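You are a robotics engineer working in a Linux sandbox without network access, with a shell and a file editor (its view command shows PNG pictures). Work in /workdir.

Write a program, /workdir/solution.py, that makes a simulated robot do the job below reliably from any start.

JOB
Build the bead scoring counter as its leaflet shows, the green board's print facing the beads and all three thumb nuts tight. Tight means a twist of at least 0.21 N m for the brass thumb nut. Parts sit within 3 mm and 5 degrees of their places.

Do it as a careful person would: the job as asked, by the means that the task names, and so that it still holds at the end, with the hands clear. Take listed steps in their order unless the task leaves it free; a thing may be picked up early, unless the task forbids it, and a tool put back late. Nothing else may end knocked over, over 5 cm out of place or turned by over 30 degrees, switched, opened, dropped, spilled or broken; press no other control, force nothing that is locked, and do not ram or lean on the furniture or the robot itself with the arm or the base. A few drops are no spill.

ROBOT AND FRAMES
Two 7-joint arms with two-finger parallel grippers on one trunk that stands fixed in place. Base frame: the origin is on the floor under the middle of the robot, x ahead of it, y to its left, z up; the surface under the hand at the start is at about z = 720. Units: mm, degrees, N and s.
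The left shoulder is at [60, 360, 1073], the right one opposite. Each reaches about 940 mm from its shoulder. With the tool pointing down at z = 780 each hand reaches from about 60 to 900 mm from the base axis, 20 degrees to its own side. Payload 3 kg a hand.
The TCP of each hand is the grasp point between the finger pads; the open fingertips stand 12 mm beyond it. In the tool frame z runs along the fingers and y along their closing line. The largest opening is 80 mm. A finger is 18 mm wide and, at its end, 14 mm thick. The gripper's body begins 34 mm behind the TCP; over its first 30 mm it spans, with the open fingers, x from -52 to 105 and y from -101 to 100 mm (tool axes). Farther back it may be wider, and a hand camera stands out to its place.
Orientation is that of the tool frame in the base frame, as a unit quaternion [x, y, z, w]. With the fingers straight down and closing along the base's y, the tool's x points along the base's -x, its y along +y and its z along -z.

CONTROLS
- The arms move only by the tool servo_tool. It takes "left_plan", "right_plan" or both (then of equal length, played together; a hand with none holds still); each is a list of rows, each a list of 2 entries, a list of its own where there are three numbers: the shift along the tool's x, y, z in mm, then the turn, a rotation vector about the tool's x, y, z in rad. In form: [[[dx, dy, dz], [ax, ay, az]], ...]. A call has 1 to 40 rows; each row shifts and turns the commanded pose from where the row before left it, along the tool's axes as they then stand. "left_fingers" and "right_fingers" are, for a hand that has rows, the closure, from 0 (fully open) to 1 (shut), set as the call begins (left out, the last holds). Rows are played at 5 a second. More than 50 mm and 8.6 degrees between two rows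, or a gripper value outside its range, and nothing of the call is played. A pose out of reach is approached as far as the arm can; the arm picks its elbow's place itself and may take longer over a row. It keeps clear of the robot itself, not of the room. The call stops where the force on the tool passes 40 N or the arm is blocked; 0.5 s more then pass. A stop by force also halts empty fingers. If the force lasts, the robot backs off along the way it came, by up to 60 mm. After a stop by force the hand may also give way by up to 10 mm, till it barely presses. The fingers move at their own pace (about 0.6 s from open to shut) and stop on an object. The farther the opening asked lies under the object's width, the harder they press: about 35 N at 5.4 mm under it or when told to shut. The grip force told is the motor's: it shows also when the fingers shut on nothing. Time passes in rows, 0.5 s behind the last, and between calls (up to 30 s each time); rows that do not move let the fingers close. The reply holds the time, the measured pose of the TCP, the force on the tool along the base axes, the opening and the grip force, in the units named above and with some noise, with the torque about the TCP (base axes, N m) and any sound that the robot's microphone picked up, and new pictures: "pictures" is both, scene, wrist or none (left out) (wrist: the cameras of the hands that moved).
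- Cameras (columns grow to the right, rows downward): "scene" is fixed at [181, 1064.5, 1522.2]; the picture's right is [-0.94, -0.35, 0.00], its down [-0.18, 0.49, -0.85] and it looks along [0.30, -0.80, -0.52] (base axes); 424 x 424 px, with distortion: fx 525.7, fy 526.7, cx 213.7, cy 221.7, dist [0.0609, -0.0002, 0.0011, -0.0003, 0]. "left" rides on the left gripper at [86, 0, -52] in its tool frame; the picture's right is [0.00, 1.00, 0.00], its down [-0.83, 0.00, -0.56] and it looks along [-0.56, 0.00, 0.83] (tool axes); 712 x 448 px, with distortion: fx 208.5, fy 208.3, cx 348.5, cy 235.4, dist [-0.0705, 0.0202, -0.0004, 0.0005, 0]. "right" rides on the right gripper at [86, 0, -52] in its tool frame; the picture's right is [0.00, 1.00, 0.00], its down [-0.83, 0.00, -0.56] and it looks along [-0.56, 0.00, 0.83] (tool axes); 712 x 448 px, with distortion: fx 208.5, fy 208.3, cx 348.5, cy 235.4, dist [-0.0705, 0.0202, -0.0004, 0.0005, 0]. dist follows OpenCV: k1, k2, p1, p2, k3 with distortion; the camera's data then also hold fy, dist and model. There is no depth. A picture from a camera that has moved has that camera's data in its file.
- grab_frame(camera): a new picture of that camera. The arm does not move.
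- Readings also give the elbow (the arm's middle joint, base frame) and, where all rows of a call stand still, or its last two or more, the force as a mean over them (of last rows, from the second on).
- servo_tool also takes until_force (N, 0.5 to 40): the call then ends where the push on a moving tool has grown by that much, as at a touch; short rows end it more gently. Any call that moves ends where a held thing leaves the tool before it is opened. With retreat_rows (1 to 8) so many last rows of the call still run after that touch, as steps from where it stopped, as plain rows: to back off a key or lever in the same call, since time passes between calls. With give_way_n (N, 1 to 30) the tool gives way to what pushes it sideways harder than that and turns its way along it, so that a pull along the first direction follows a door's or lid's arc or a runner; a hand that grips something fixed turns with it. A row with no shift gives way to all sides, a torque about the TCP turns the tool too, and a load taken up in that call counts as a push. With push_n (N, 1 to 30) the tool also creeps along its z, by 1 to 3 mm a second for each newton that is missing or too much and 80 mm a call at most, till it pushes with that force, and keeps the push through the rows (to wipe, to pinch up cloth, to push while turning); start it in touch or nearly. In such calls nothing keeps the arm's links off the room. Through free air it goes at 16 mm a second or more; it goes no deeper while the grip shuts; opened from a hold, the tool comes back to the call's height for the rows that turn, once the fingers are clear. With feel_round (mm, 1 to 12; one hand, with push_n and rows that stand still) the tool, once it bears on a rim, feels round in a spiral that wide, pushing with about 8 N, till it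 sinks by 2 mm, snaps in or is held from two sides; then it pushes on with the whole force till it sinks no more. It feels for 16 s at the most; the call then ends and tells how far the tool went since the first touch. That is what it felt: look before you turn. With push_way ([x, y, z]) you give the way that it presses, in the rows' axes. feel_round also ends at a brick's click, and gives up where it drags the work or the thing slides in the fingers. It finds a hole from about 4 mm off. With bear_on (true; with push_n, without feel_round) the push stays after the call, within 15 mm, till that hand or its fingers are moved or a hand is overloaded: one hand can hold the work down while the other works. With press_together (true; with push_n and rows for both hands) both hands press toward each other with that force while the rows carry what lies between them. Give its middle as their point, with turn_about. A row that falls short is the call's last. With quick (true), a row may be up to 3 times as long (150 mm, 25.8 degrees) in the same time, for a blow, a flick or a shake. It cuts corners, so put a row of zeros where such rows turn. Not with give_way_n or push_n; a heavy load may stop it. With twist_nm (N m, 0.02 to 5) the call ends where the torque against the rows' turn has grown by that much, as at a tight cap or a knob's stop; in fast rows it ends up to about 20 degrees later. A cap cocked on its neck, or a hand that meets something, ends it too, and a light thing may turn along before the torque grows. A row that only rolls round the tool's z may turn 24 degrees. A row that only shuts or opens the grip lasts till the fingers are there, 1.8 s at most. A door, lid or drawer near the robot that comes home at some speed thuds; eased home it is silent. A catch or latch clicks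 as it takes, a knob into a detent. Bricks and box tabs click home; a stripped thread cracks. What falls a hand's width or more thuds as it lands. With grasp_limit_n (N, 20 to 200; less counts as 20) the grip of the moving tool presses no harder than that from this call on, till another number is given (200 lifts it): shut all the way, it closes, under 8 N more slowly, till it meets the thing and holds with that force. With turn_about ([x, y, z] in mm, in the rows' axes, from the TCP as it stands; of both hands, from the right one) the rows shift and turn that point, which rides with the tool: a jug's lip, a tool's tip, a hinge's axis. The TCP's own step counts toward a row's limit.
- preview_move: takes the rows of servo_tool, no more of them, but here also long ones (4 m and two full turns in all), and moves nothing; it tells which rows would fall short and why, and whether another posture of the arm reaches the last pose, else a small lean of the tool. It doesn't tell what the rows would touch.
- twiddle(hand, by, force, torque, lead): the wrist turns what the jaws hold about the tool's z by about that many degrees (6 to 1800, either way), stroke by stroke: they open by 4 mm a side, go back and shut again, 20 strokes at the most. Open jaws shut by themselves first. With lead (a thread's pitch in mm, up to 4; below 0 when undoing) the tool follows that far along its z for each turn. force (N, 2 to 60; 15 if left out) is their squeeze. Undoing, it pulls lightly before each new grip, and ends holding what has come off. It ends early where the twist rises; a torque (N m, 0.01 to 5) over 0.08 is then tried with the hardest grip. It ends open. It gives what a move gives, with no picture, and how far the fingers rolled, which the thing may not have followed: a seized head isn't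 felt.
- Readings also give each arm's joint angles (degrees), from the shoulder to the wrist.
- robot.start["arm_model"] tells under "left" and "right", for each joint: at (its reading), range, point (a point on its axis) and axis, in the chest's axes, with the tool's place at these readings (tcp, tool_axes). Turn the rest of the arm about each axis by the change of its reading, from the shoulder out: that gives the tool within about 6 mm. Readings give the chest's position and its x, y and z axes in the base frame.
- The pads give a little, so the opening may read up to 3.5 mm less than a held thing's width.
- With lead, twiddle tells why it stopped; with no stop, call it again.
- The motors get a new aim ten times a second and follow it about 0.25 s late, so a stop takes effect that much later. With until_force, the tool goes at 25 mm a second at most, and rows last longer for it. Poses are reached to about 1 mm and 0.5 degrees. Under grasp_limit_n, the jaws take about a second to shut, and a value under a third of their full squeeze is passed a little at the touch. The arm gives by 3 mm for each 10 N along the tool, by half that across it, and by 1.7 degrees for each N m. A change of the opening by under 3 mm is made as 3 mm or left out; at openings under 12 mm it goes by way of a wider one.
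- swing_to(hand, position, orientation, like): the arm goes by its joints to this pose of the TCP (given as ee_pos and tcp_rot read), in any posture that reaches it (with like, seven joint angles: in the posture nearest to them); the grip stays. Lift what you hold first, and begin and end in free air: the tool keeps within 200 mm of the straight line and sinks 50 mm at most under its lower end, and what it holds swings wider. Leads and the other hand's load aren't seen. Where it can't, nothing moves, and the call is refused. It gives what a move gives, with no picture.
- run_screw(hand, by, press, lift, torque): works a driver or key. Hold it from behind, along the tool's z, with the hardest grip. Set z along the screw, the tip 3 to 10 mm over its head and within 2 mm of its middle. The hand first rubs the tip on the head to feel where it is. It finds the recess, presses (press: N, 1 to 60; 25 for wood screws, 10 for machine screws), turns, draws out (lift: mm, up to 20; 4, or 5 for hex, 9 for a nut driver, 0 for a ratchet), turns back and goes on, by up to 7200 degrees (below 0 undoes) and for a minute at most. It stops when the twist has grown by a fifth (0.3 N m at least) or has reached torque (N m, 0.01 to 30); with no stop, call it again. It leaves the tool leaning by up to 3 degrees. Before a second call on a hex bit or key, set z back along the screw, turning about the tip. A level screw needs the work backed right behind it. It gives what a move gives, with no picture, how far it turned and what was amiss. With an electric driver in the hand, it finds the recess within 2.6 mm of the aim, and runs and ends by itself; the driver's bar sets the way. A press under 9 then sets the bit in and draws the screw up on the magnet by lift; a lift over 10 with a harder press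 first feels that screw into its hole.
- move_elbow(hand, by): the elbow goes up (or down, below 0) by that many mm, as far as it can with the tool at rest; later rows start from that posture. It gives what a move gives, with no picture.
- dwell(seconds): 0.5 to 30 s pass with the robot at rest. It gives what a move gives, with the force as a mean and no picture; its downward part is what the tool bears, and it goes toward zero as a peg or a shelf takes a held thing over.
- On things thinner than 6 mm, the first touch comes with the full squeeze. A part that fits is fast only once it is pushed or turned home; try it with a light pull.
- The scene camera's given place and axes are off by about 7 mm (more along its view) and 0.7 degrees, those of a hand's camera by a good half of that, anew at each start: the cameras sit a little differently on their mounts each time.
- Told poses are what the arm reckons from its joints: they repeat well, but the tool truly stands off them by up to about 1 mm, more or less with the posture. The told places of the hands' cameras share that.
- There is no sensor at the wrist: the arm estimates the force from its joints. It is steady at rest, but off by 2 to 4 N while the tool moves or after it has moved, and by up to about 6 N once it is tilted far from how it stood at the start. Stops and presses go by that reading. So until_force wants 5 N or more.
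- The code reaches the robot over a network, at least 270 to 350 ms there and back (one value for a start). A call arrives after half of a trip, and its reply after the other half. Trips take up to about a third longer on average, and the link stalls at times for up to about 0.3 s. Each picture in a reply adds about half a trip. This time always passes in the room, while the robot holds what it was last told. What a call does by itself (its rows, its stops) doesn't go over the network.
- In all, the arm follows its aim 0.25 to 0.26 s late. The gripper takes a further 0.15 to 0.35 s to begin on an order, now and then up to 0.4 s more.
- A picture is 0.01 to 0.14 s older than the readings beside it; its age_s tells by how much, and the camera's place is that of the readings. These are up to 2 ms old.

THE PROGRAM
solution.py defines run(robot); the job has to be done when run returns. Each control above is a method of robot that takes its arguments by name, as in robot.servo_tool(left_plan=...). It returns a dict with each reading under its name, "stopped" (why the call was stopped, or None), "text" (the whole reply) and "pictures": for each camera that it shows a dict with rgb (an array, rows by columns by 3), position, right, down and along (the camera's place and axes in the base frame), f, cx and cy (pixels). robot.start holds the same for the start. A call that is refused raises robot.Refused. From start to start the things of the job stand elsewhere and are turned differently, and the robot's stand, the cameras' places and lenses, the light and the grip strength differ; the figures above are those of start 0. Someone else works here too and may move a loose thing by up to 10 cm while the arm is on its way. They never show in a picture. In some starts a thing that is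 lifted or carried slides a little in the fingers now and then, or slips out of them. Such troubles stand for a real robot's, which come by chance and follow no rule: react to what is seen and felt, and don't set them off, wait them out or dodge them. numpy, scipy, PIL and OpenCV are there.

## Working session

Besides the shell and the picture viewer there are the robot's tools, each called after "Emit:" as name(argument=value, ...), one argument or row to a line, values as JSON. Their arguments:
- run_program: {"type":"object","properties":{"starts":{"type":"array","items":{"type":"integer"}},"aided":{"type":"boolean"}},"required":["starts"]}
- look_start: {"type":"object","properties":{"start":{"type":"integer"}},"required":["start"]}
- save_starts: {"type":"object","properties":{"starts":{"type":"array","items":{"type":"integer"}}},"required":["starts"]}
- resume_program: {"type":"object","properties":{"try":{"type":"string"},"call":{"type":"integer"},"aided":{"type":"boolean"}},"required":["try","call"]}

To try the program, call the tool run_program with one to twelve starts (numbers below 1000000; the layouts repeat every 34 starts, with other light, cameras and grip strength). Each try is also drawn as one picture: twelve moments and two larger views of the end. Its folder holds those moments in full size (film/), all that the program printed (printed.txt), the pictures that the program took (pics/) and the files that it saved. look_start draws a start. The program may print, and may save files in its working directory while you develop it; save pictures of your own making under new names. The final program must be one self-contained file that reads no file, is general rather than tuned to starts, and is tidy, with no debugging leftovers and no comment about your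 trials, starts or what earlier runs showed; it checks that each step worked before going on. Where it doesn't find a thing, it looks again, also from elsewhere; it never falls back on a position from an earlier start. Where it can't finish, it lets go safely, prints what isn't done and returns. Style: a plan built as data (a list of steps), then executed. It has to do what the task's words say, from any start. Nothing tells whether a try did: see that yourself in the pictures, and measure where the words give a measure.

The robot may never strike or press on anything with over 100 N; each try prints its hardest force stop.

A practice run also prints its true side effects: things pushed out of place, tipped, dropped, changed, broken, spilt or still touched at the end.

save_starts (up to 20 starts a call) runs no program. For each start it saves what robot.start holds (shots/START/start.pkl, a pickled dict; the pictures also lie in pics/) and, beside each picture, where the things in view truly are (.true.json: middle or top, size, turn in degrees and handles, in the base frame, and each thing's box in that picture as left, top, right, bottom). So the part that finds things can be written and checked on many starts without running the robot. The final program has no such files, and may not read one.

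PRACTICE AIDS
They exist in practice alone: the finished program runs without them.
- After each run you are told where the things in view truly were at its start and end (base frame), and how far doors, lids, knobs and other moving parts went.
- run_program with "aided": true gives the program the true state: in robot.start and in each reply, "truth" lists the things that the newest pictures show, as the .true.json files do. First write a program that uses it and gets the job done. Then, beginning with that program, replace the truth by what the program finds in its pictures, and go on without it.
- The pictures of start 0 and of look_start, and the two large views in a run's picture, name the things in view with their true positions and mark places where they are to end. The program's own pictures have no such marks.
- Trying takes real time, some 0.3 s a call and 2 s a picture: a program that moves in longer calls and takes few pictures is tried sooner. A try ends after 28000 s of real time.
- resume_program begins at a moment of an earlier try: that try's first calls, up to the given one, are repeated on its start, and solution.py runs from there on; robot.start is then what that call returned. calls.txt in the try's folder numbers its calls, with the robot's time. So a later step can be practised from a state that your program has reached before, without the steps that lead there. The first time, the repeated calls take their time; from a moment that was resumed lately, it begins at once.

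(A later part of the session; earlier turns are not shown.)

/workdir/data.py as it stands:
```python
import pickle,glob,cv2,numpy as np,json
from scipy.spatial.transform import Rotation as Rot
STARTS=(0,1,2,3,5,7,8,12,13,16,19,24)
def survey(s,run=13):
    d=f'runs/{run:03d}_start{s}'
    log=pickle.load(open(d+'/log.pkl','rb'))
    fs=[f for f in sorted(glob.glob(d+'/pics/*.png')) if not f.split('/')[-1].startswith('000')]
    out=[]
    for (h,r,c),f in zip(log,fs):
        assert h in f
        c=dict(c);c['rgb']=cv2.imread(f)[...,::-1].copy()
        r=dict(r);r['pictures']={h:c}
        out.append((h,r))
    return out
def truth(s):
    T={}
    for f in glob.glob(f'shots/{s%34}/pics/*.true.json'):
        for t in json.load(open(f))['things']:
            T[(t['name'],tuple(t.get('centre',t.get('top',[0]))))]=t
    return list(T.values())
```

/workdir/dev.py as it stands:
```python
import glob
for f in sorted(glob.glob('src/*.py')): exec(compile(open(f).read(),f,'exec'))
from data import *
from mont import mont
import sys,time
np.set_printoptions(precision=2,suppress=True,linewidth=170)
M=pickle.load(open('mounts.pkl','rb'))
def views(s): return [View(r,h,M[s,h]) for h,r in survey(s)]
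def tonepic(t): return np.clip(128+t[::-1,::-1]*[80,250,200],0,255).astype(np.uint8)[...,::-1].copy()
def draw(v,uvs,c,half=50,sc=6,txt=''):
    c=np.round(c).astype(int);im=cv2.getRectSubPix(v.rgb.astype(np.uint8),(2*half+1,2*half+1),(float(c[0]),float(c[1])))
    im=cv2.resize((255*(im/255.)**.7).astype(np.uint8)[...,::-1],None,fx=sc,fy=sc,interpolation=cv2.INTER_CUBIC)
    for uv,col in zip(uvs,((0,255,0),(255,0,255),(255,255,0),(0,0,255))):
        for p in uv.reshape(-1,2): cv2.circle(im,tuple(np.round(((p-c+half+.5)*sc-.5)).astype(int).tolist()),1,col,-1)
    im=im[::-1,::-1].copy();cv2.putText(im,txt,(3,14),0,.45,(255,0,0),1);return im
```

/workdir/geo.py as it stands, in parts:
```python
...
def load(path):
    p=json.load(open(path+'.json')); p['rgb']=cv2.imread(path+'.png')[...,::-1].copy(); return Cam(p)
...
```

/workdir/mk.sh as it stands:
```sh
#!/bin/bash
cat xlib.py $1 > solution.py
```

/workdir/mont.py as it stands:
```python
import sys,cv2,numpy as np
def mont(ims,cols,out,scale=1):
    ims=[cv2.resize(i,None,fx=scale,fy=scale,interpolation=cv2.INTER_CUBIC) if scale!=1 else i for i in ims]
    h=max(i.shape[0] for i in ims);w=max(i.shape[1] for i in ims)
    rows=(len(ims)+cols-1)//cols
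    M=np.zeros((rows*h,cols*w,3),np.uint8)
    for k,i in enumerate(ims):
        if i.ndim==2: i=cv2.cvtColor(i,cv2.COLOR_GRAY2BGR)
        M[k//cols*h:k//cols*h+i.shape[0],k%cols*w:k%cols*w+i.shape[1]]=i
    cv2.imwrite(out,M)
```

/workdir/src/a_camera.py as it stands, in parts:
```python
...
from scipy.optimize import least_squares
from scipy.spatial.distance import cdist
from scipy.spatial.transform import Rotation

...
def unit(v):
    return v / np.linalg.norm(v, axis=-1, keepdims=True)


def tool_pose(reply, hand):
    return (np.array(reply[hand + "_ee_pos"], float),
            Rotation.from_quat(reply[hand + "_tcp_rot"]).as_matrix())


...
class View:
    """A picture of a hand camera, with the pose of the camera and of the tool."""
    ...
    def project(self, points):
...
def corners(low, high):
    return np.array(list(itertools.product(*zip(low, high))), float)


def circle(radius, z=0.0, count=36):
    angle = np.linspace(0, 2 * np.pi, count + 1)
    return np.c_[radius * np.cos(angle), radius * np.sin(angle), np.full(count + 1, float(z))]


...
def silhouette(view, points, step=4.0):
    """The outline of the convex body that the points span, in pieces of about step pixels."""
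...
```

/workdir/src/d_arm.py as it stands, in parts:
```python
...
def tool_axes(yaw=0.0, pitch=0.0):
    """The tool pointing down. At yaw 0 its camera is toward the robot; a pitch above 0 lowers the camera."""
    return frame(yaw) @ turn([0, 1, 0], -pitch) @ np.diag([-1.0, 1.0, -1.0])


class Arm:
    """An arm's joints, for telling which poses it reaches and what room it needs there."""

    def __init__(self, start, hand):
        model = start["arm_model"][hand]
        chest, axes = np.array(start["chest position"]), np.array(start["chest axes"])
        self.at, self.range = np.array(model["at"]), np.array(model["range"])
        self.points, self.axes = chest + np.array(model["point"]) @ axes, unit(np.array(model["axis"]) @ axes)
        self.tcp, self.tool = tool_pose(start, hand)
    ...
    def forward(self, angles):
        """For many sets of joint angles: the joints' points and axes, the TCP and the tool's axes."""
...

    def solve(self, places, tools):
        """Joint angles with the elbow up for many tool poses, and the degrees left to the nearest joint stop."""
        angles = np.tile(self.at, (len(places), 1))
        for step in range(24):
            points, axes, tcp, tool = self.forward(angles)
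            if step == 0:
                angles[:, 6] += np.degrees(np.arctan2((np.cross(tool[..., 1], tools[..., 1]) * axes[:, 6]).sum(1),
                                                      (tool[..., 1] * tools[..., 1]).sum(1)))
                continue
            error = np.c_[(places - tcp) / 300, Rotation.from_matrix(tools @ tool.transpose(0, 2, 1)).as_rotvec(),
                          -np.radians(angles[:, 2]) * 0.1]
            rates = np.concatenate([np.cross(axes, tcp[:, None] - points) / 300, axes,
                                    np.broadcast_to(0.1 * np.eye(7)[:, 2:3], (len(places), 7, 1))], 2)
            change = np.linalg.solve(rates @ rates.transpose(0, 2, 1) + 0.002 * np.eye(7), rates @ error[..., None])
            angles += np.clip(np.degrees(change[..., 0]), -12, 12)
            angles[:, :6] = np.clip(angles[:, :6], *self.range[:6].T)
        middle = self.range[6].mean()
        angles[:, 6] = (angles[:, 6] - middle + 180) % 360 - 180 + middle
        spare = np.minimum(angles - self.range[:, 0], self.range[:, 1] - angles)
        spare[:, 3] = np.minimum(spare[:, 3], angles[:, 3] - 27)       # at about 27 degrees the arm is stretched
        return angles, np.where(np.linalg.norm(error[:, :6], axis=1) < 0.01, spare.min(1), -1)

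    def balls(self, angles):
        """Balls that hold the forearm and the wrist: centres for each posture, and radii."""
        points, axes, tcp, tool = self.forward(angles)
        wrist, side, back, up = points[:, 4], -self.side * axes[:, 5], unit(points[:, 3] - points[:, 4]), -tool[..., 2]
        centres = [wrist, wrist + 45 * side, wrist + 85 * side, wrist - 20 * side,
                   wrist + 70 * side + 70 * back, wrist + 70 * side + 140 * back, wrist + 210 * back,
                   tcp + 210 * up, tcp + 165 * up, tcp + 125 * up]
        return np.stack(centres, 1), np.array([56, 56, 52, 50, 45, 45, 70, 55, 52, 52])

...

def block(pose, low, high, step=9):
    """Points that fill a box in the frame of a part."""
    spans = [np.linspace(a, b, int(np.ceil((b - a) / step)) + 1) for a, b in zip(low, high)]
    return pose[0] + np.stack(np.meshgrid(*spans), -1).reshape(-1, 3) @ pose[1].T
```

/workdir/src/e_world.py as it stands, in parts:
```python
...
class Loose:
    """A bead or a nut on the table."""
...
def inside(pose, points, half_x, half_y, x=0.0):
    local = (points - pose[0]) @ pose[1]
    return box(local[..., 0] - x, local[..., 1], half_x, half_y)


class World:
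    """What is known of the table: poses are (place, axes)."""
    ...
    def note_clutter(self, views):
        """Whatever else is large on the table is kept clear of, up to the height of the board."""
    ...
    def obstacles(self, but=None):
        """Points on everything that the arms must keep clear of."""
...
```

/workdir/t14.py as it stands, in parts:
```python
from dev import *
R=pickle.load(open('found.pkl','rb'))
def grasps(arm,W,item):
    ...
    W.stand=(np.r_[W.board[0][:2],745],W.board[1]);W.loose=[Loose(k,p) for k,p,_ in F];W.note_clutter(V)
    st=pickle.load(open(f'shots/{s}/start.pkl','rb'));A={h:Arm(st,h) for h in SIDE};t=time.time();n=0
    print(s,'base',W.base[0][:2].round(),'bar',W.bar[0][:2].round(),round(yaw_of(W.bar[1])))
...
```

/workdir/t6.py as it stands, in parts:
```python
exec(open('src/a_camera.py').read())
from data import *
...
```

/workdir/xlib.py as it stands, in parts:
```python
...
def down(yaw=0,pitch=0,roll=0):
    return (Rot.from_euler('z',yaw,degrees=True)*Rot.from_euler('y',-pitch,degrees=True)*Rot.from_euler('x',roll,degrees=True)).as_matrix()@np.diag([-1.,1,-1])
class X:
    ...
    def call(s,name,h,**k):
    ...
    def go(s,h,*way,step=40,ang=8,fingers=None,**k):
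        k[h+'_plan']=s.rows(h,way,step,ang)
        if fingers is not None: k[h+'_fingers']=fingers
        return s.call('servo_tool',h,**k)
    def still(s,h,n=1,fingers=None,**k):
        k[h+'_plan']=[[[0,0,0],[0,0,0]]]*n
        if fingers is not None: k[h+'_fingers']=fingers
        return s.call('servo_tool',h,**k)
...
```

View /workdir/v/a.png

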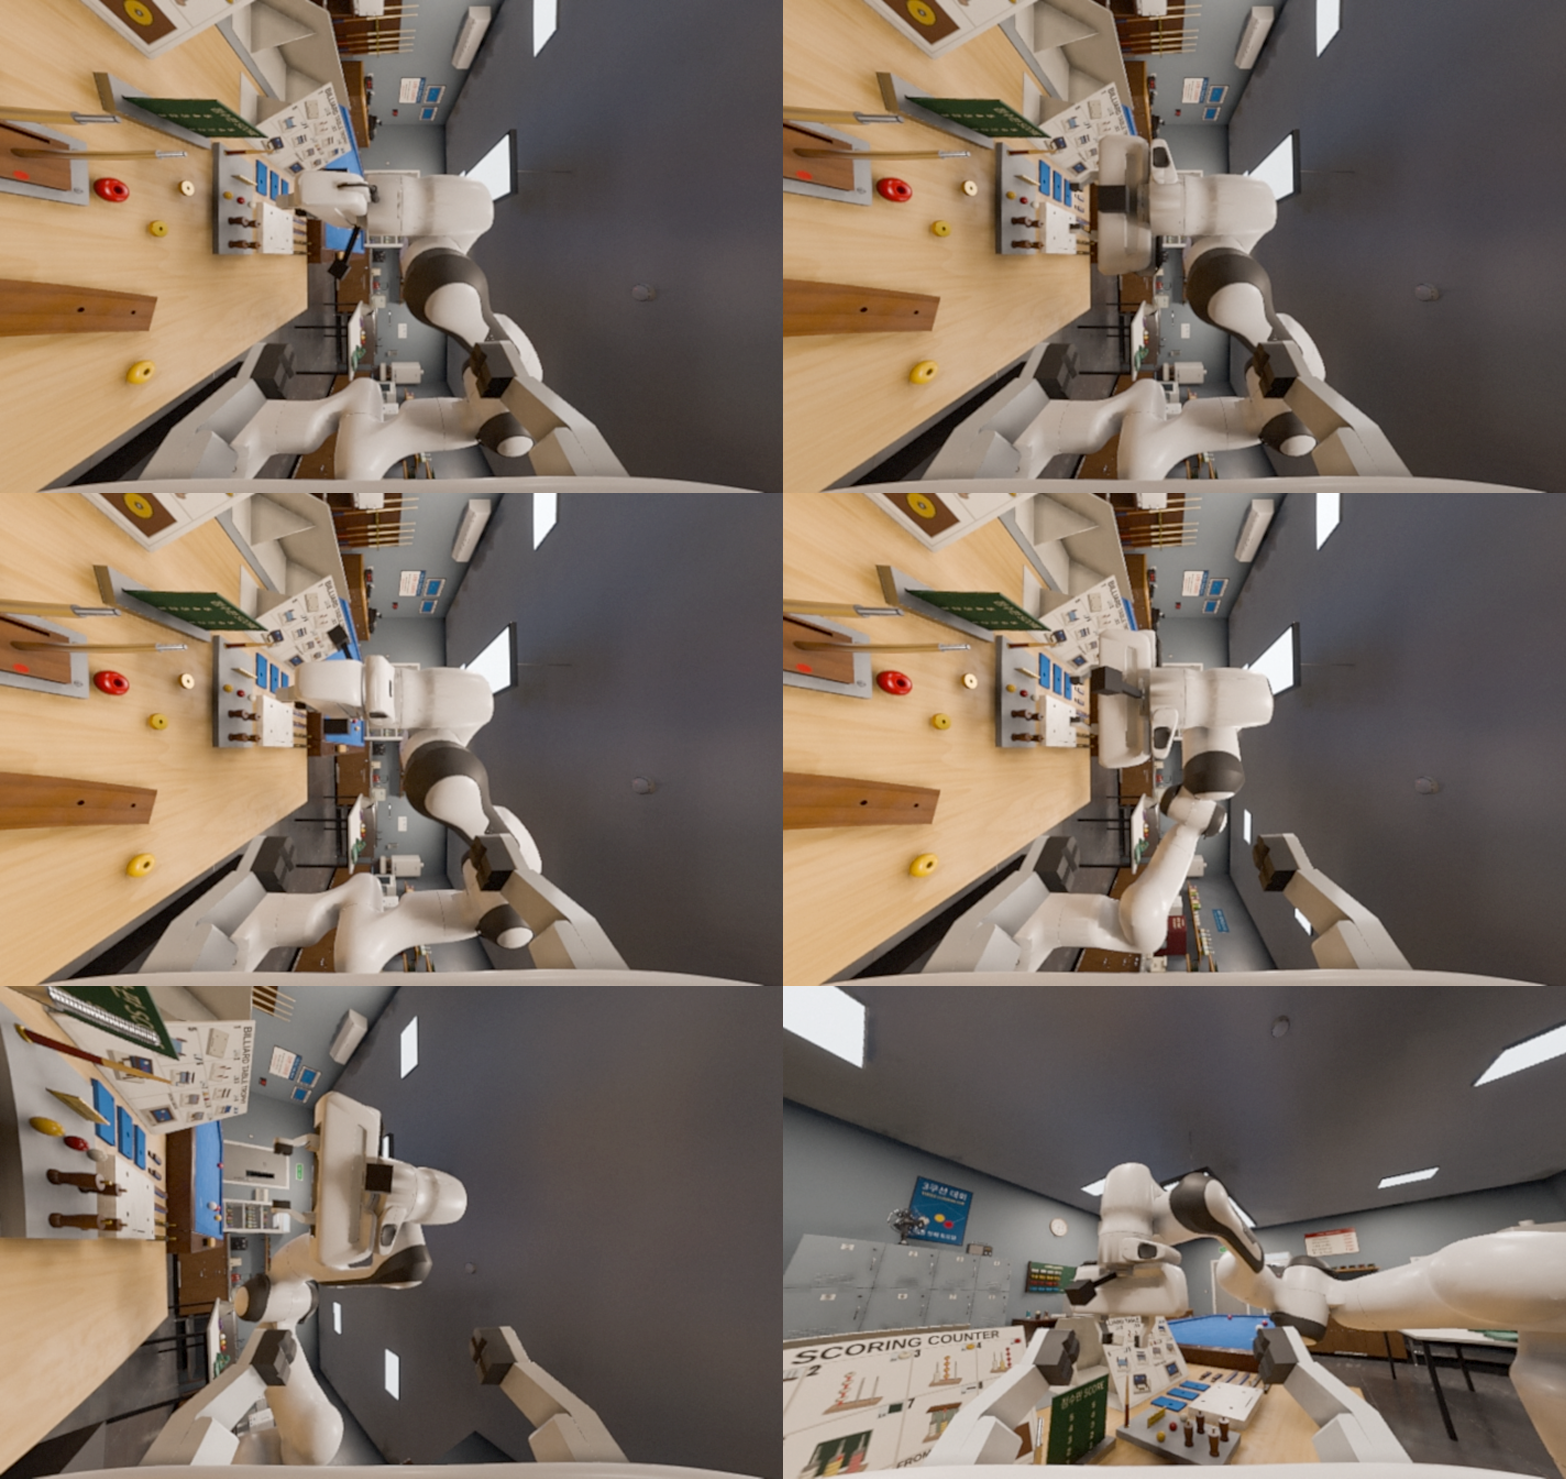

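```bash
cd /workdir && cat > t15.py <<'E'
from dev import *
def ring(axis,r,at,c=(0,0)):
    p=circle(r,at,16)[:-1]+[*c,0];return p[:,{2:[0,1,2],1:[0,2,1],0:[2,0,1]}[axis]]
# forearm frame: x across, y toward the housing, z back toward the elbow ; wrist frame: x toward tool axis, y toward housing, z up
FORE=[np.r_[ring(1,53,46),ring(1,50,95),ring(1,32,128),corners([-30,62,140],[30,105,140])],
      np.r_[corners([-30,62,100],[30,105,100]),ring(2,55,205),ring(2,55,260),ring(2,62,330),ring(2,45,165,(0,20))]]
WRIST=[np.r_[ring(1,46,46),ring(1,46,-25),ring(1,32,-45),ring(2,44,-51,(88,0)),ring(2,42,80,(88,0))]]
TOOL=[corners([-21,-101,-34],[21,101,-34]).tolist()+corners([-31,-102,-95],[31,102,-60]).tolist(),
      np.r_[ring(2,44,-100),ring(2,44,-156),corners([-22,-95,-130],[22,-95,-104])],
      np.r_[corners([72,-14,-75],[105,14,-44])], corners([25,-8,-92],[80,8,-55]), corners([-52,-12,-100],[-30,12,-60])]
def frames(arm,angles,tcp=None,tool=None):
    points,axes,t,R=arm.forward(angles)
    w=points[:,4];side=-arm.side*axes[:,5];back=axes[:,4]*np.sign(((points[:,3]-w)*axes[:,4]).sum(1))[:,None];up=-R[...,2]
    out=unit(t+207*up-w)
    return (w,np.stack([np.cross(side,back),side,back],2)),(w,np.stack([out,side,up],2)),(t,R)
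if __name__=='__main__':
    log=pickle.load(open('runs/014_start8/log.pkl','rb'));fs=[f for f in sorted(glob.glob('runs/014_start8/pics/*_left.png')) if '000' not in f]
    st=pickle.load(open('shots/8/start.pkl','rb'));A=Arm(st,'right');ims=[]
    for (h,r,c),f in zip(log,fs):
        c=dict(c,rgb=cv2.imread(f)[...,::-1]);v=View(dict(r,pictures={h:c}),h,M[8,h])
        F=frames(A,np.array([r['right_joint angles']]));print(F[2][0],r['right_ee_pos'])
        sc=2.5;im=cv2.resize((255*(v.rgb/255)**.7).astype(np.uint8)[...,::-1],None,fx=sc,fy=sc,interpolation=cv2.INTER_CUBIC)
        for (p,R),parts,col in zip(F,(FORE,WRIST,TOOL),((0,255,0),(0,0,255),(255,0,0))):
            for b in parts:
                cv2.polylines(im,[((v.project(silhouette(v,p[0]+np.array(b)@R[0].T)[:,0])+.5)*sc).astype(np.int32)],True,col,1)
        c=(v.project(F[1][0][0]*.6+.4*F[2][0][0])*sc).astype(int);ims.append(cv2.getRectSubPix(im,(620,620),(float(c[0]),float(c[1]))))
    mont(ims,3,'v/a.png',.9)
E
python t15.py
```

```text
[[ 559.85 -150.31  999.93]] [560.0, -150.2, 1000.3]
[[ 560.34 -150.26 1000.34]] [560.2, -149.5, 1000.0]
[[ 559.83 -150.27  999.99]] [560.2, -149.5, 1000.0]
[[ 559.32 -150.14  999.67]] [560.1, -150.3, 1000.1]
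[[ 558.86 -149.5   999.93]] [559.3, -149.6, 999.8]
[[ 558.86 -149.5   999.93]] [559.3, -149.6, 999.8]
```

View /workdir/v/a.png

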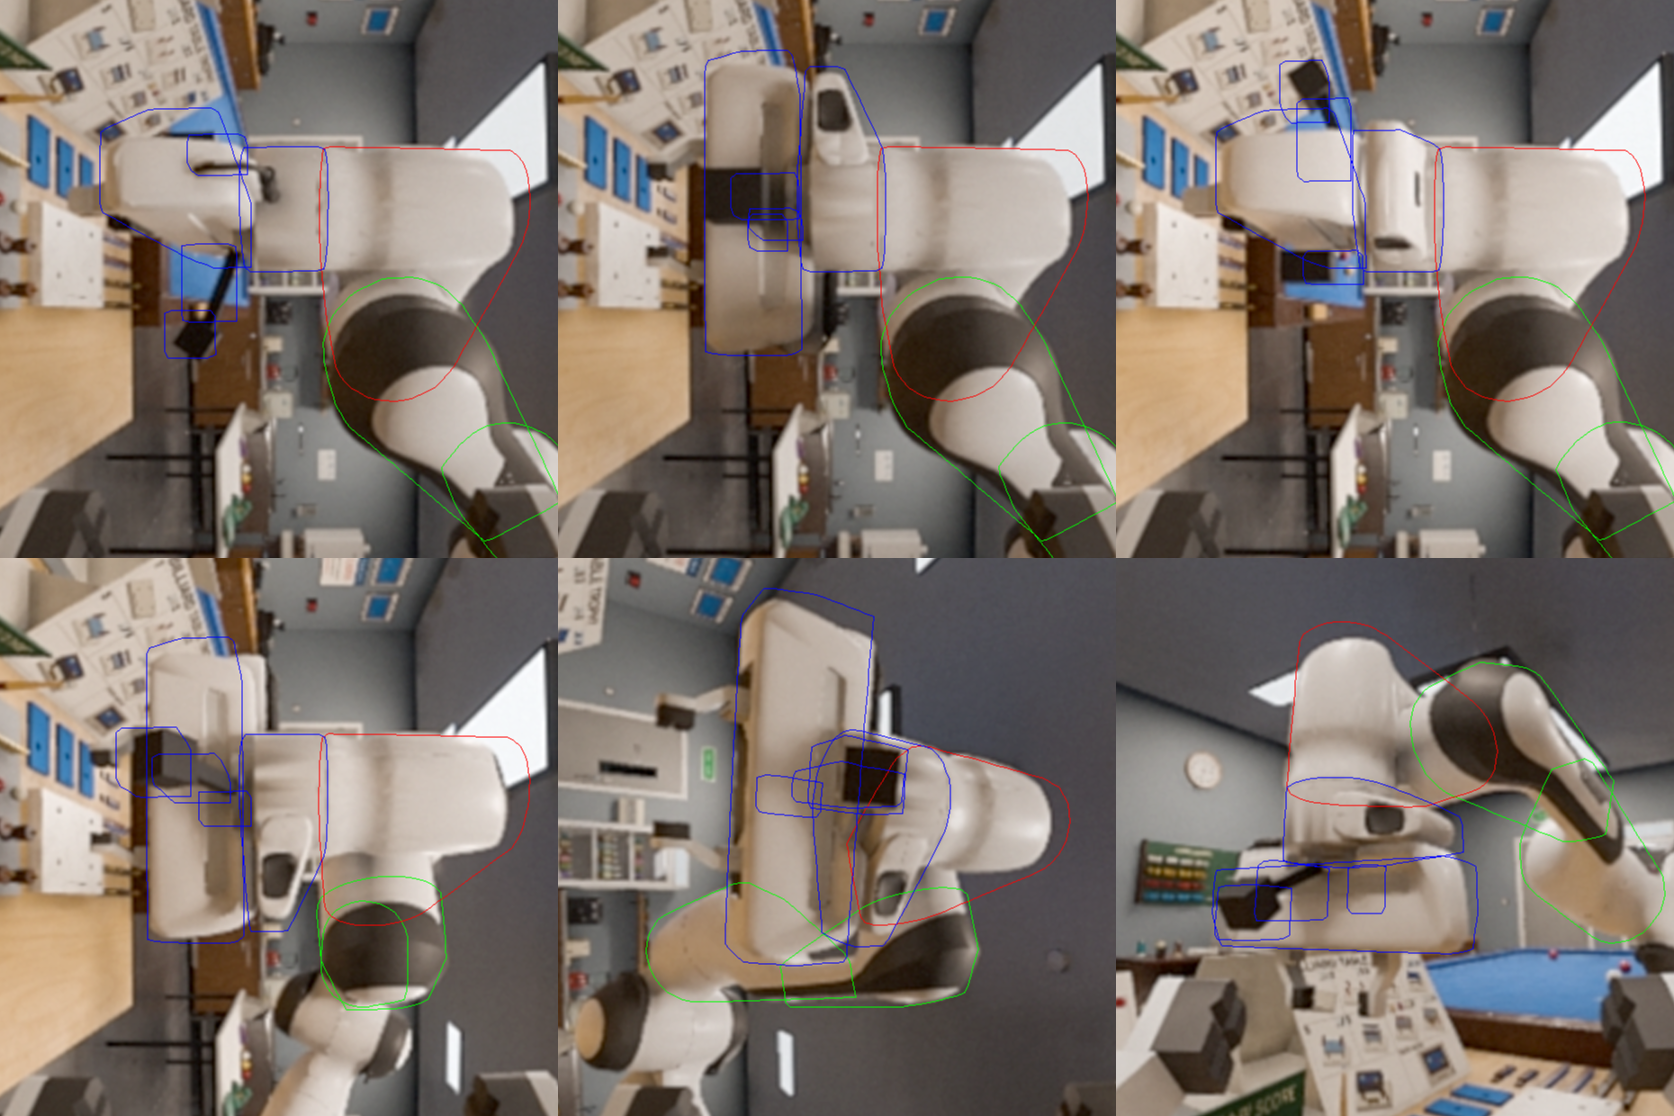

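```bash
cd /workdir && python - <<'E'
s=open('src/d_arm.py').read()
a=s.index('    def balls(');b=s.index('def block(')
s=s[:a]+'''    def links(self, angles):
        """The poses of the forearm and of the wrist, for each set of joint angles."""
        points, axes, tcp, tool = self.forward(angles)
        wrist, side, up = points[:, 4], -self.side * axes[:, 5], -tool[..., 2]
        back = axes[:, 4] * np.sign(((points[:, 3] - wrist) * axes[:, 4]).sum(1, keepdims=True))
        out = unit(tcp - wrist - up * ((tcp - wrist) * up).sum(1, keepdims=True))
        return (wrist, np.stack([np.cross(side, back), side, back], 2)), (wrist, np.stack([out, side, up], 2))

    def room(self, places, tools, gap, obstacles, swivel=0.0):
        """For many tool poses: the room (mm) at the fingers, the room at the rest, the degrees to a joint stop."""
        angles, spare = self.solve(places, tools, swivel)
        forearm, wrist = self.links(angles)
        fingers = [Solid(FINGER_BOXES[k] * [1, side, 1] + [0, side * gap / 2, 0]) for k in (0, 1) for side in (1, -1)]
        rooms = np.full((len(places), 2), -99.0)
        for k in np.flatnonzero(spare > 0):
            local = (obstacles - places[k]) @ tools[k]
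            rooms[k] = clearance(fingers, local), min(
                clearance(HAND_SOLIDS, local), clearance(WRIST_SOLIDS, (obstacles - wrist[0][k]) @ wrist[1][k]),
                clearance(FOREARM_SOLIDS, (obstacles - forearm[0][k]) @ forearm[1][k]))
        return rooms[:, 0], rooms[:, 1], spare


'''+s[b:]
s=s.replace('''class Arm:''','''class Solid:
    """The convex body that some points span."""

    def __init__(self, *points):
        self.points = np.concatenate(points)
        self.faces = np.unique(ConvexHull(self.points).equations.round(3), axis=0)
        self.low, self.high = self.points.min(0) - 40, self.points.max(0) + 40


def clearance(solids, points):
    """How near the nearest point is to any of the solids, up to 40 mm; below 0 inside."""
    least = 40.0
    for solid in solids:
        near = points[((points > solid.low) & (points < solid.high)).all(1)]
        least = (near @ solid.faces[:, :3].T + solid.faces[:, 3]).max(1).min(initial=least)
    return least


def wheel(radius, y):
    return circle(radius, y, 16)[:, [0, 2, 1]]


# The hand in the tool's axes. The wrist and the forearm from the wrist joint, with y toward the joint's housing.
FINGER_BOXES = corners([-9, 0, -6], [9, 14, 10]), corners([-10, 8, -34], [10, 30, -8])
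HAND_SOLIDS = [Solid(corners([-21, -101, -34], [21, 101, -34]), corners([-31, -102, -95], [31, 102, -60])),
               Solid(circle(44, -100, 16), circle(44, -156, 16), corners([-22, -95, -130], [22, -95, -104])),
               Solid(corners([70, -16, -76], [105, 16, -40])), Solid(corners([25, -9, -96], [80, 9, -60])),
               Solid(corners([-52, -21, -68], [-20, 21, -34]))]
WRIST_SOLIDS = [Solid(wheel(46, 46), wheel(46, -25), wheel(32, -45), circle(44, -51, 16) + [88, 0, 0],
                      circle(40, 76, 16) + [88, 0, 0])]
FOREARM_SOLIDS = [Solid(wheel(53, 46), wheel(50, 95), wheel(32, 128), corners([-30, 62, 140], [30, 105, 140])),
                  Solid(corners([-30, 62, 100], [30, 105, 100]), circle(55, 205, 16), circle(62, 330, 16),
                        circle(45, 165, 16) + [0, 20, 0])]


class Arm:''')
s=s.replace("def solve(self, places, tools):","def solve(self, places, tools, swivel=0.0):").replace("-np.radians(angles[:, 2]) * 0.1]","np.radians(swivel - angles[:, 2]) * 0.1]")
open('src/d_arm.py','w').write(s)
s=open('src/a_camera.py').read().replace("from scipy.spatial.distance import cdist\n","from scipy.spatial import ConvexHull\n")
open('src/a_camera.py','w').write(s)
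E
cat > t16.py <<'E'
from dev import *
R=pickle.load(open('found.pkl','rb'));s=8
V=views(s);W=World();W.base,W.bar,W.board,W.leaflet,F=R[s]
W.stand=(np.r_[W.board[0][:2],740],W.board[1]);W.loose=[Loose(k,p) for k,p,_ in F];W.note_clutter(V)
st=pickle.load(open(f'shots/{s}/start.pkl','rb'));A=Arm(st,'right')
O=W.obstacles();tips=np.array([W.rod(k,TIP) for k in range(3)]);print(tips)
isrod=(np.linalg.norm(O[:,None,:2]-tips[:,:2],axis=2).min(1)<5)&(O[:,2]>800)
def parts(p,R,ang,pts):
    fo,wr=A.links(ang[None])
    return [clearance([x],(pts-p)@R) for x in HAND_SOLIDS]+[clearance([x],(pts-wr[0][0])@wr[1][0]) for x in WRIST_SOLIDS]+[clearance([x],(pts-fo[0][0])@fo[1][0]) for x in FOREARM_SOLIDS]
if __name__=='__main__':
    rng=np.random.default_rng(0);out=[];want=[5,3,3,2,3,18,14,6]
    for it in range(6000):
        y,pt=rng.uniform(0,360),rng.choice([0,-10,-20,-30,-40]);xy=[rng.uniform(560,830),rng.uniform(-150,130)]
        z=np.arange(940,744,-4.);P=np.c_[np.tile(xy,(len(z),1)),z];T=np.tile(tool_axes(y,pt),(len(z),1,1))
        ang,sp=A.solve(P,T)
        if sp.min()<10: continue
        for k in range(len(z)):
            c=parts(P[k],T[k],ang[k],O[isrod])
            if min(c)<0: break
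        else: continue
        j=int(np.argmin(c))
        if want[j]<=0 or np.sort(c)[1]<5 or k<3: continue
        f,b,_=A.room(P[k:k+1]-[0,0,12],T[:1],0,O[~isrod])
        if min(f[0],b[0])<8 or z[k]<752 or A.room(P[:k:4],T[:k:4],0,O)[0].min()<10: continue
        want[j]-=1;out.append((xy[0],xy[1],z[k],y,pt,j,ang[k].round(1).tolist()))
        if sum(want)==0: break
    print(it,want);out.sort(key=lambda o:o[6][6])
    open('probes.txt','w').write('PROBES='+repr([[round(float(v),1) for v in o[:6]]+[o[6]] for o in out])+'\n')
E
time python t16.py
cat > e13b.py <<'E'
def run(robot):
    x=X(robot); log=[]; h='right'; show=x.show; x.show=lambda *a:None
    x.go('left',([430,430,1020],down(0)),step=48)
    x.still(h,fingers=1)
    for px,py,pz,yaw,pitch,j,ang in PROBES:
        R=down(yaw,pitch)
        try: r=x.call('swing_to',h,hand=h,position=[px,py,1010],orientation=Rot.from_matrix(R).as_quat().tolist(),like=ang)
        except robot.Refused as e: print('refused',e); continue
        t0=r['time_s'];a0=r['right_joint angles']
        r=x.go(h,([px,py,pz+28],R),step=25)
        if not r['stopped']: r=x.go(h,([px,py,pz-14],R),step=2,until_force=6)
        print(j,round(r['right_ee_pos'][2]-pz,1),r['stopped'],r['right_force'],a0[2],r['right_joint angles'][2],t0,r['time_s'])
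        log.append({k:v for k,v in r.items() if k!='pictures'})
        x.go(h,([px,py,1010],R),step=45)
    pickle.dump(log,open('log.pkl','wb'))
E
cat probes.txt e13b.py > e13.py; ./mk.sh e13.py
```

```text
[[599.98  73.74 915.  ]
 [599.79  11.74 915.  ]
 [599.6  -50.26 915.  ]]
5999 [0, 0, 0, 0, 0, 0, 0, 6]
real	1m20.556s
user	1m20.487s
sys	0m0.226s
```

Emit:
run_program(
  starts=[8],
)

```text
start 8: the program ran to its end; ended at 494 s after 184 calls; force stops 7, the hardest at 67 N; side effects: none; picture: runs/015_start8/film.png
truly, at the start (base frame, mm): white score bead middle [742.0, 296.0, 730.0], turned -12.0 degrees; white score bead middle [589.0, 179.0, 730.0], turned 170.0 degrees; white score bead middle [774.0, 207.0, 730.0], turned -106.0 degrees; white score bead middle [677.0, 207.0, 730.0], turned 21.0 degrees; black score bead middle [679.0, 117.0, 730.0], turned 69.0 degrees; yellow score bead middle [497.0, 77.0, 730.0], turned -87.0 degrees; yellow score bead middle [298.0, -164.0, 730.0], turned 24.0 degrees; yellow score bead middle [517.0, 8.0, 730.0], turned 137.0 degrees; yellow score bead middle [834.0, 289.0, 730.0], turned 106.0 degrees; black score bead middle [470.0, 186.0, 730.0], turned -156.0 degrees; red score bead middle [403.0, 309.0, 730.0], turned -86.0 degrees; red score bead middle [605.0, 294.0, 730.0], turned 44.0 degrees; red score bead middle [766.0, 132.0, 730.0], turned -110.0 degrees; red score bead middle [587.0, -130.0, 730.0], turned 58.0 degrees; black score bead middle [678.0, 300.0, 730.0], turned 50.0 degrees; green back board middle [738.0, -217.0, 803.0], turned -81.0 degrees
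truly, at the end (base frame, mm): white score bead middle [742.0, 296.0, 730.0], turned -12.0 degrees; white score bead middle [589.0, 179.0, 730.0], turned 170.0 degrees; white score bead middle [774.0, 207.0, 730.0], turned -106.0 degrees; white score bead middle [677.0, 207.0, 730.0], turned 21.0 degrees; black score bead middle [679.0, 117.0, 730.0], turned 69.0 degrees; yellow score bead middle [497.0, 77.0, 730.0], turned -87.0 degrees; yellow score bead middle [298.0, -164.0, 730.0], turned 24.0 degrees; yellow score bead middle [517.0, 8.0, 730.0], turned 137.0 degrees; yellow score bead middle [834.0, 289.0, 730.0], turned 106.0 degrees; black score bead middle [470.0, 186.0, 730.0], turned -156.0 degrees; red score bead middle [403.0, 309.0, 730.0], turned -86.0 degrees; red score bead middle [605.0, 294.0, 730.0], turned 44.0 degrees; red score bead middle [766.0, 132.0, 730.0], turned -110.0 degrees; red score bead middle [587.0, -130.0, 730.0], turned 58.0 degrees; black score bead middle [678.0, 300.0, 730.0], turned 50.0 degrees; green back board middle [738.0, -217.0, 803.0], turned -81.0 degrees
-1.0, 2.6] 12.2 8.1 318.6 326.4
6.0 0.3 stopped in row 16 (right hand): the arm was blocked; the commanded pose is now the measured one [0.3, 0.5, 2.8] 4.9 2.6 329.7 336.2
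0.0 20.0 stopped in row 7 (right hand): the force on the tool changed by as much as was asked; the commanded pose now lies on the row's line, as far along as the tool got [-0.1, 2.1, 3.6] 2.6 1.3 339.4 346.2
6.0 109.7 stopped in row 8 (right hand): the force on the tool passed its limit at 67 N (the readings are from after the stop); the commanded pose is now the measured one [1.4, 0.9, 2.2] -14.7 -11.0 350.7 353.1
2.0 -14.6 None [1.8, 1.1, 3.6] -7.3 -8.0 356.9 364.2
1.0 67.7 stopped in row 6 (right hand): the force on the tool passed its limit at 61 N (the readings are from after the stop); the commanded pose is now the measured one [2.4, 0.4, 2.4] 14.6 12.3 368.7 370.8
0.0 -13.5 None [1.5, -2.0, 3.9] 19.2 14.7 374.1 381.5
3.0 -13.4 None [0.1, 1.6, 0.8] -10.9 -8.2 385.9 393.3
0.0 -13.6 None [-0.5, 0.6, 3.0] -5.8 -4.7 396.8 403.7
refused it found no way there; nothing moved
3.0 -14.4 None [0.0, 0.5, 2.4] -0.1 0.2 407.9 415.0
0.0 -14.3 None [1.8, 0.5, 1.8] -2.8 -2.1 418.3 425.3
2.0 -14.9 None [-0.3, 2.1, 0.2] 13.7 12.4 429.0 436.1
6.0 79.6 stopped in row 10 (right hand): the force on the tool passed its limit at 48 N (the readings are from after the stop); the commanded pose is now the measured one [0.6, -0.5, 0.2] 0.0 0.4 440.2 443.0
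5.0 99.2 stopped in row 8 (right hand): the force on the tool passed its limit at 45 N (the readings are from after the stop); the commanded pose is now the measured one [0.7, 0.2, -3.4] -18.7 -12.8 447.5 449.9
0.0 -13.4 None [1.7, 0.9, 1.7] -2.2 -2.0 454.6 461.6
5.0 9.7 stopped in row 18 (right hand): the arm was blocked (hand on something outside); the commanded pose is now the measured one [0.3, 0.0, -1.9] -15.1 -3.5 466.3 473.0
5.0 44.6 stopped in row 8 (right hand): the force on the tool passed its limit at 43 N (the readings are from after the stop); the commanded pose is now the measured one [-0.5, -0.2, -3.7] -13.0 -11.1 476.8 479.8
6.0 70.8 stopped in row 10 (right hand): the force on the tool passed its limit at 40 N (the readings are from after the stop); the commanded pose is now the measured one [0.1, -1.3, 1.8] -18.1 -15.3 483.7 486.5
5.0 97.5 stopped in row 7 (right hand): the force on the tool passed its limit at 43 N (the readings are from after the stop); the commanded pose is now the measured one [-0.5, -1.0, -2.4] -22.2 -16.8 490.1 492.3
```

```bash
cd /workdir && cat > t17.py <<'E'
from t16 import *
exec(open('probes.txt').read())
log=pickle.load(open('runs/015_start8/log.pkl','rb'));k=0
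for r in log:
    while np.hypot(*(np.array(PROBES[k][:2])-r['right_ee_pos'][:2]))>6: k+=1
    P=PROBES[k];k+=1
    p,Rr=tool_pose(r,'right');ang=np.array(r['right_joint angles'])
    c=np.array(parts(p,Rr,ang,O[isrod]));o=np.array(parts(p,Rr,ang,O[~isrod]))
    st_=r['stopped'] or ''
    print(int(P[5]),P[3:5],'dz %.0f'%(p[2]-P[2]),'blk' if 'blocked' in st_ else 'lim' if 'limit' in st_ else 'tch' if st_ else '-','| part',c.argmin(),c.min().round(1),'other',o.argmin(),o.min().round(),'| dj',(ang-P[6]).round().astype(int),r['right_force'])
E
python t17.py; head -c 2500 runs/015_start8/printed.txt | cut -c1-60,130-260
```

```text
[[599.98  73.74 915.  ]
 [599.79  11.74 915.  ]
 [599.6  -50.26 915.  ]]
1 [208.2, -30.0] dz 6 tch | part 1 1.3 other 0 29.0 | dj [ -4   0   3   0 -11   1   9] [1.4, -0.3, 0.2]
5 [207.8, -10.0] dz 4 blk | part 5 0.2 other 0 40.0 | dj [-5  0  6  0 -8  0  4] [1.0, 0.2, 0.2]
4 [213.9, -20.0] dz -14 - | part 4 -2.7 other 0 40.0 | dj [-2  2  2  0 -3 -1  2] [0.9, 0.5, -0.2]
1.0 5.7 stopped in row 14 (right hand): the force on the too row's line, as far along as the tool got [1.4, -0.3, 0.2] 10.5 3.2 8.6 14.2
5.0 4.0 stopped in row 17 (right hand): the arm was blocked ne [1.0, 0.2, 0.2] 7.8 6.0 17.8 24.6
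4.0 -14.1 None [0.9, 0.5, -0.2] 3.1 2.5 28.1 35.1
5.0 1.9 stopped in row 22 (right hand): the arm was blocked ne [1.2, -0.7, -1.3] -3.1 -1.7 38.4 46.1
4.0 -14.1 None [0.4, 0.3, -1.0] -4.4 -4.6 49.6 56.7
6.0 3.7 stopped in row 17 (right hand): the arm was blocked d one [2.6, -0.1, 0.4] -6.8 -6.8 60.3 67.0
5.0 1.3 stopped in row 22 (right hand): the arm was blocked ne [-1.3, -0.5, 0.9] -7.6 -5.4 70.4 78.2
5.0 6.2 stopped in row 20 (right hand): the arm was blocked d one [-1.0, -1.2, -0.3] 1.8 1.9 81.6 89.2
5.0 -0.3 stopped in row 17 (right hand): the arm was blocked6.3 93.3 99.9
5.0 -1.6 None [0.2, -0.7, -0.8] 6.2 2.1 103.4 111.3
5.0 -1.9 stopped in row 21 (right hand): the arm was blockedone [-0.3, -1.0, -0.6] 8.7 3.1 114.7 122.6
6.0 6.1 stopped in row 19 (right hand): the arm was blocked d one [-0.4, 0.7, 1.5] -9.0 -9.3 126.2 133.2
5.0 8.9 stopped in row 19 (right hand): the arm was blocked d one [-0.2, 1.0, 0.0] 14.9 7.1 136.9 143.7
6.0 1.8 stopped in row 21 (right hand): the arm was blocked d one [2.0, 0.9, 0.3] 8.3 4.6 147.1 155.2
5.0 5.2 stopped in row 20 (right hand): the arm was blocked d one [1.0, 1.5, 0.7] -13.2 -12.0 158.7 166.1
6.0 4.9 stopped in row 19 (right hand): the arm was blocked d one [0.2, 1.5, -0.1] -0.5 0.9 170.2 177.6
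6.0 5.9 stopped in row 21 (right hand): the arm was blocked Traceback (most recent call last):
  File "/workdir/t17.py", line 5, in <module>
    while np.hypot(*(np.array(PROBES[k][:2])-r['right_ee_pos'][:2]))>6: k+=1
                              ~~~~~~^^^
IndexError: list index out of range
```

```bash
cd /workdir && cat > t17.py <<'E'
from t16 import *
exec(open('probes.txt').read())
log=pickle.load(open('runs/015_start8/log.pkl','rb'))
L=open('runs/015_start8/printed.txt').read().strip().split('\n')
PP=[p for p,l in zip(PROBES,L) if not l.startswith('refused')];print(len(PP),len(log),len(L),len(PROBES))
for r,P in zip(log,PP):
    p,Rr=tool_pose(r,'right');ang=np.array(r['right_joint angles'])
    c=np.array(parts(p,Rr,ang,O[isrod]));o=np.array(parts(p,Rr,ang,O[~isrod]))
    st_=r['stopped'] or ''
    z=p[2]-np.arange(0,130,2.);Q=np.c_[np.tile(p[:2],(len(z),1)),z];an,_=A.solve(Q,np.tile(Rr,(len(z),1,1)),ang[2])
    cc=np.array([min(parts(q,Rr,a,O)) for q,a in zip(Q,an)])
    print(int(P[5]),P[3:5],'dz %.0f'%(p[2]-P[2]),'blk' if 'blocked' in st_ else 'lim' if 'limit' in st_ else 'tch' if st_ else '-','| part',c.argmin(),c.min().round(1),'oth',o.argmin(),o.min().round(),'| j3',ang[2],'dxy',(p[:2]-P[:2]).round().astype(int),'drop',2*np.argmax(cc<0))
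E
python t17.py
```

```text
[[599.98  73.74 915.  ]
 [599.79  11.74 915.  ]
 [599.6  -50.26 915.  ]]
47 47 48 48
1 [208.2, -30.0] dz 6 tch | part 1 1.3 oth 0 29.0 | j3 3.2 dxy [0 1] drop 4
5 [207.8, -10.0] dz 4 blk | part 5 0.2 oth 0 40.0 | j3 6.0 dxy [2 1] drop 0
4 [213.9, -20.0] dz -14 - | part 4 -2.7 oth 0 40.0 | j3 2.5 dxy [0 0] drop 0
5 [197.4, -10.0] dz 2 blk | part 5 -3.6 oth 4 27.0 | j3 -1.7 dxy [7 2] drop 0
4 [201.8, -20.0] dz -14 - | part 4 -2.2 oth 0 40.0 | j3 -4.6 dxy [-1  0] drop 0
6 [181.3, -20.0] dz 4 blk | part 6 2.9 oth 0 28.0 | j3 -6.8 dxy [ 2 -1] drop 4
5 [176.8, -10.0] dz 1 blk | part 5 -3.0 oth 4 30.0 | j3 -5.4 dxy [6 2] drop 0
5 [168.3, 0.0] dz 6 blk | part 5 1.0 oth 4 29.0 | j3 1.9 dxy [8 0] drop 2
5 [194.3, -30.0] dz -0 blk | part 6 -1.7 oth 0 40.0 | j3 6.3 dxy [ 2 -1] drop 0
5 [183.4, -20.0] dz -2 - | part 5 -4.7 oth 0 40.0 | j3 2.1 dxy [4 2] drop 0
5 [182.9, -20.0] dz -2 blk | part 5 -6.5 oth 4 30.0 | j3 3.1 dxy [5 4] drop 0
6 [168.0, -20.0] dz 6 blk | part 6 1.2 oth 0 40.0 | j3 -9.3 dxy [4 2] drop 2
5 [182.2, -30.0] dz 9 blk | part 6 0.1 oth 0 40.0 | j3 7.1 dxy [5 2] drop 2
6 [156.8, -30.0] dz 2 blk | part 6 9.1 oth 2 32.0 | j3 4.6 dxy [ 8 -6] drop 14
5 [158.9, -20.0] dz 5 blk | part 5 1.4 oth 0 40.0 | j3 -12.0 dxy [6 2] drop 2
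6 [131.3, 0.0] dz 5 blk | part 6 0.8 oth 0 30.0 | j3 0.9 dxy [5 2] drop 2
6 [138.9, -10.0] dz 6 blk | part 6 -0.6 oth 0 40.0 | j3 -7.4 dxy [6 3] drop 2
5 [168.4, -30.0] dz -13 - | part 5 -12.2 oth 0 29.0 | j3 6.2 dxy [ 0 -1] drop 0
5 [186.1, -40.0] dz -13 - | part 5 -6.5 oth 0 13.0 | j3 7.4 dxy [2 0] drop 0
6 [129.9, -10.0] dz 0 blk | part 6 -2.4 oth 0 21.0 | j3 -7.9 dxy [5 2] drop 0
1 [179.1, -40.0] dz -4 tch | part 1 -3.6 oth 0 40.0 | j3 1.9 dxy [-1  0] drop 0
4 [180.0, -40.0] dz -3 tch | part 4 -2.1 oth 0 40.0 | j3 2.2 dxy [1 0] drop 0
6 [148.1, -40.0] dz 8 blk | part 6 3.0 oth 0 40.0 | j3 3.4 dxy [3 3] drop 4
5 [154.4, -30.0] dz -14 - | part 5 -13.1 oth 4 25.0 | j3 5.6 dxy [-1  0] drop 0
5 [175.6, -40.0] dz -12 - | part 5 -7.2 oth 0 15.0 | j3 8.9 dxy [ 1 -1] drop 0
5 [145.9, -30.0] dz -13 - | part 5 -5.5 oth 2 18.0 | j3 11.9 dxy [0 0] drop 0
6 [142.1, -40.0] dz -5 blk | part 6 -1.7 oth 0 40.0 | j3 9.0 dxy [0 0] drop 0
6 [131.7, -40.0] dz -1 blk | part 6 -1.7 oth 0 40.0 | j3 6.4 dxy [3 4] drop 0
6 [135.9, -40.0] dz -0 blk | part 6 -1.0 oth 0 40.0 | j3 8.1 dxy [0 4] drop 0
6 [127.9, -30.0] dz 0 blk | part 6 -0.8 oth 0 40.0 | j3 2.6 dxy [1 0] drop 0
0 [145.6, -30.0] dz 20 tch | part 0 12.9 oth 0 40.0 | j3 1.3 dxy [0 1] drop 18
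6 [120.0, -20.0] dz 110 lim | part 0 12.6 oth 0 40.0 | j3 -11.0 dxy [-1 -2] drop 112
2 [133.6, -20.0] dz -15 - | part 2 -6.9 oth 0 40.0 | j3 -8.0 dxy [-1  0] drop 0
1 [142.7, -40.0] dz 68 lim | part 4 25.7 oth 0 40.0 | j3 12.3 dxy [5 1] drop 84
0 [162.1, -40.0] dz -14 - | part 0 -14.0 oth 0 40.0 | j3 14.7 dxy [0 0] drop 0
3 [94.7, -10.0] dz -13 - | part 3 -8.4 oth 0 40.0 | j3 -8.2 dxy [ 0 -1] drop 0
0 [45.9, -40.0] dz -14 - | part 0 -9.7 oth 0 21.0 | j3 -4.7 dxy [1 0] drop 0
3 [357.2, 0.0] dz -14 - | part 3 -8.5 oth 0 37.0 | j3 0.2 dxy [0 0] drop 0
0 [344.6, 0.0] dz -14 - | part 0 -15.5 oth 0 40.0 | j3 -2.1 dxy [1 0] drop 0
2 [306.0, -20.0] dz -15 - | part 2 0.2 oth 4 25.0 | j3 12.4 dxy [1 0] drop 2
6 [332.5, 0.0] dz 80 lim | part 2 15.8 oth 0 40.0 | j3 0.4 dxy [1 3] drop 82
5 [262.1, -40.0] dz 99 lim | part 0 17.5 oth 0 40.0 | j3 -12.8 dxy [ 4 -4] drop 104
0 [317.3, 0.0] dz -13 - | part 0 -14.3 oth 0 40.0 | j3 -2.0 dxy [-1  1] drop 0
5 [241.0, -40.0] dz 10 blk | part 5 5.5 oth 0 40.0 | j3 -3.5 dxy [ 7 -2] drop 10
5 [239.5, -40.0] dz 45 lim | part 0 16.5 oth 0 40.0 | j3 -11.1 dxy [ 0 -2] drop 50
6 [297.3, 0.0] dz 71 lim | part 0 11.5 oth 0 40.0 | j3 -15.3 dxy [0 0] drop 70
5 [260.2, -30.0] dz 98 lim | part 0 17.2 oth 0 40.0 | j3 -16.8 dxy [0 0] drop 106
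```

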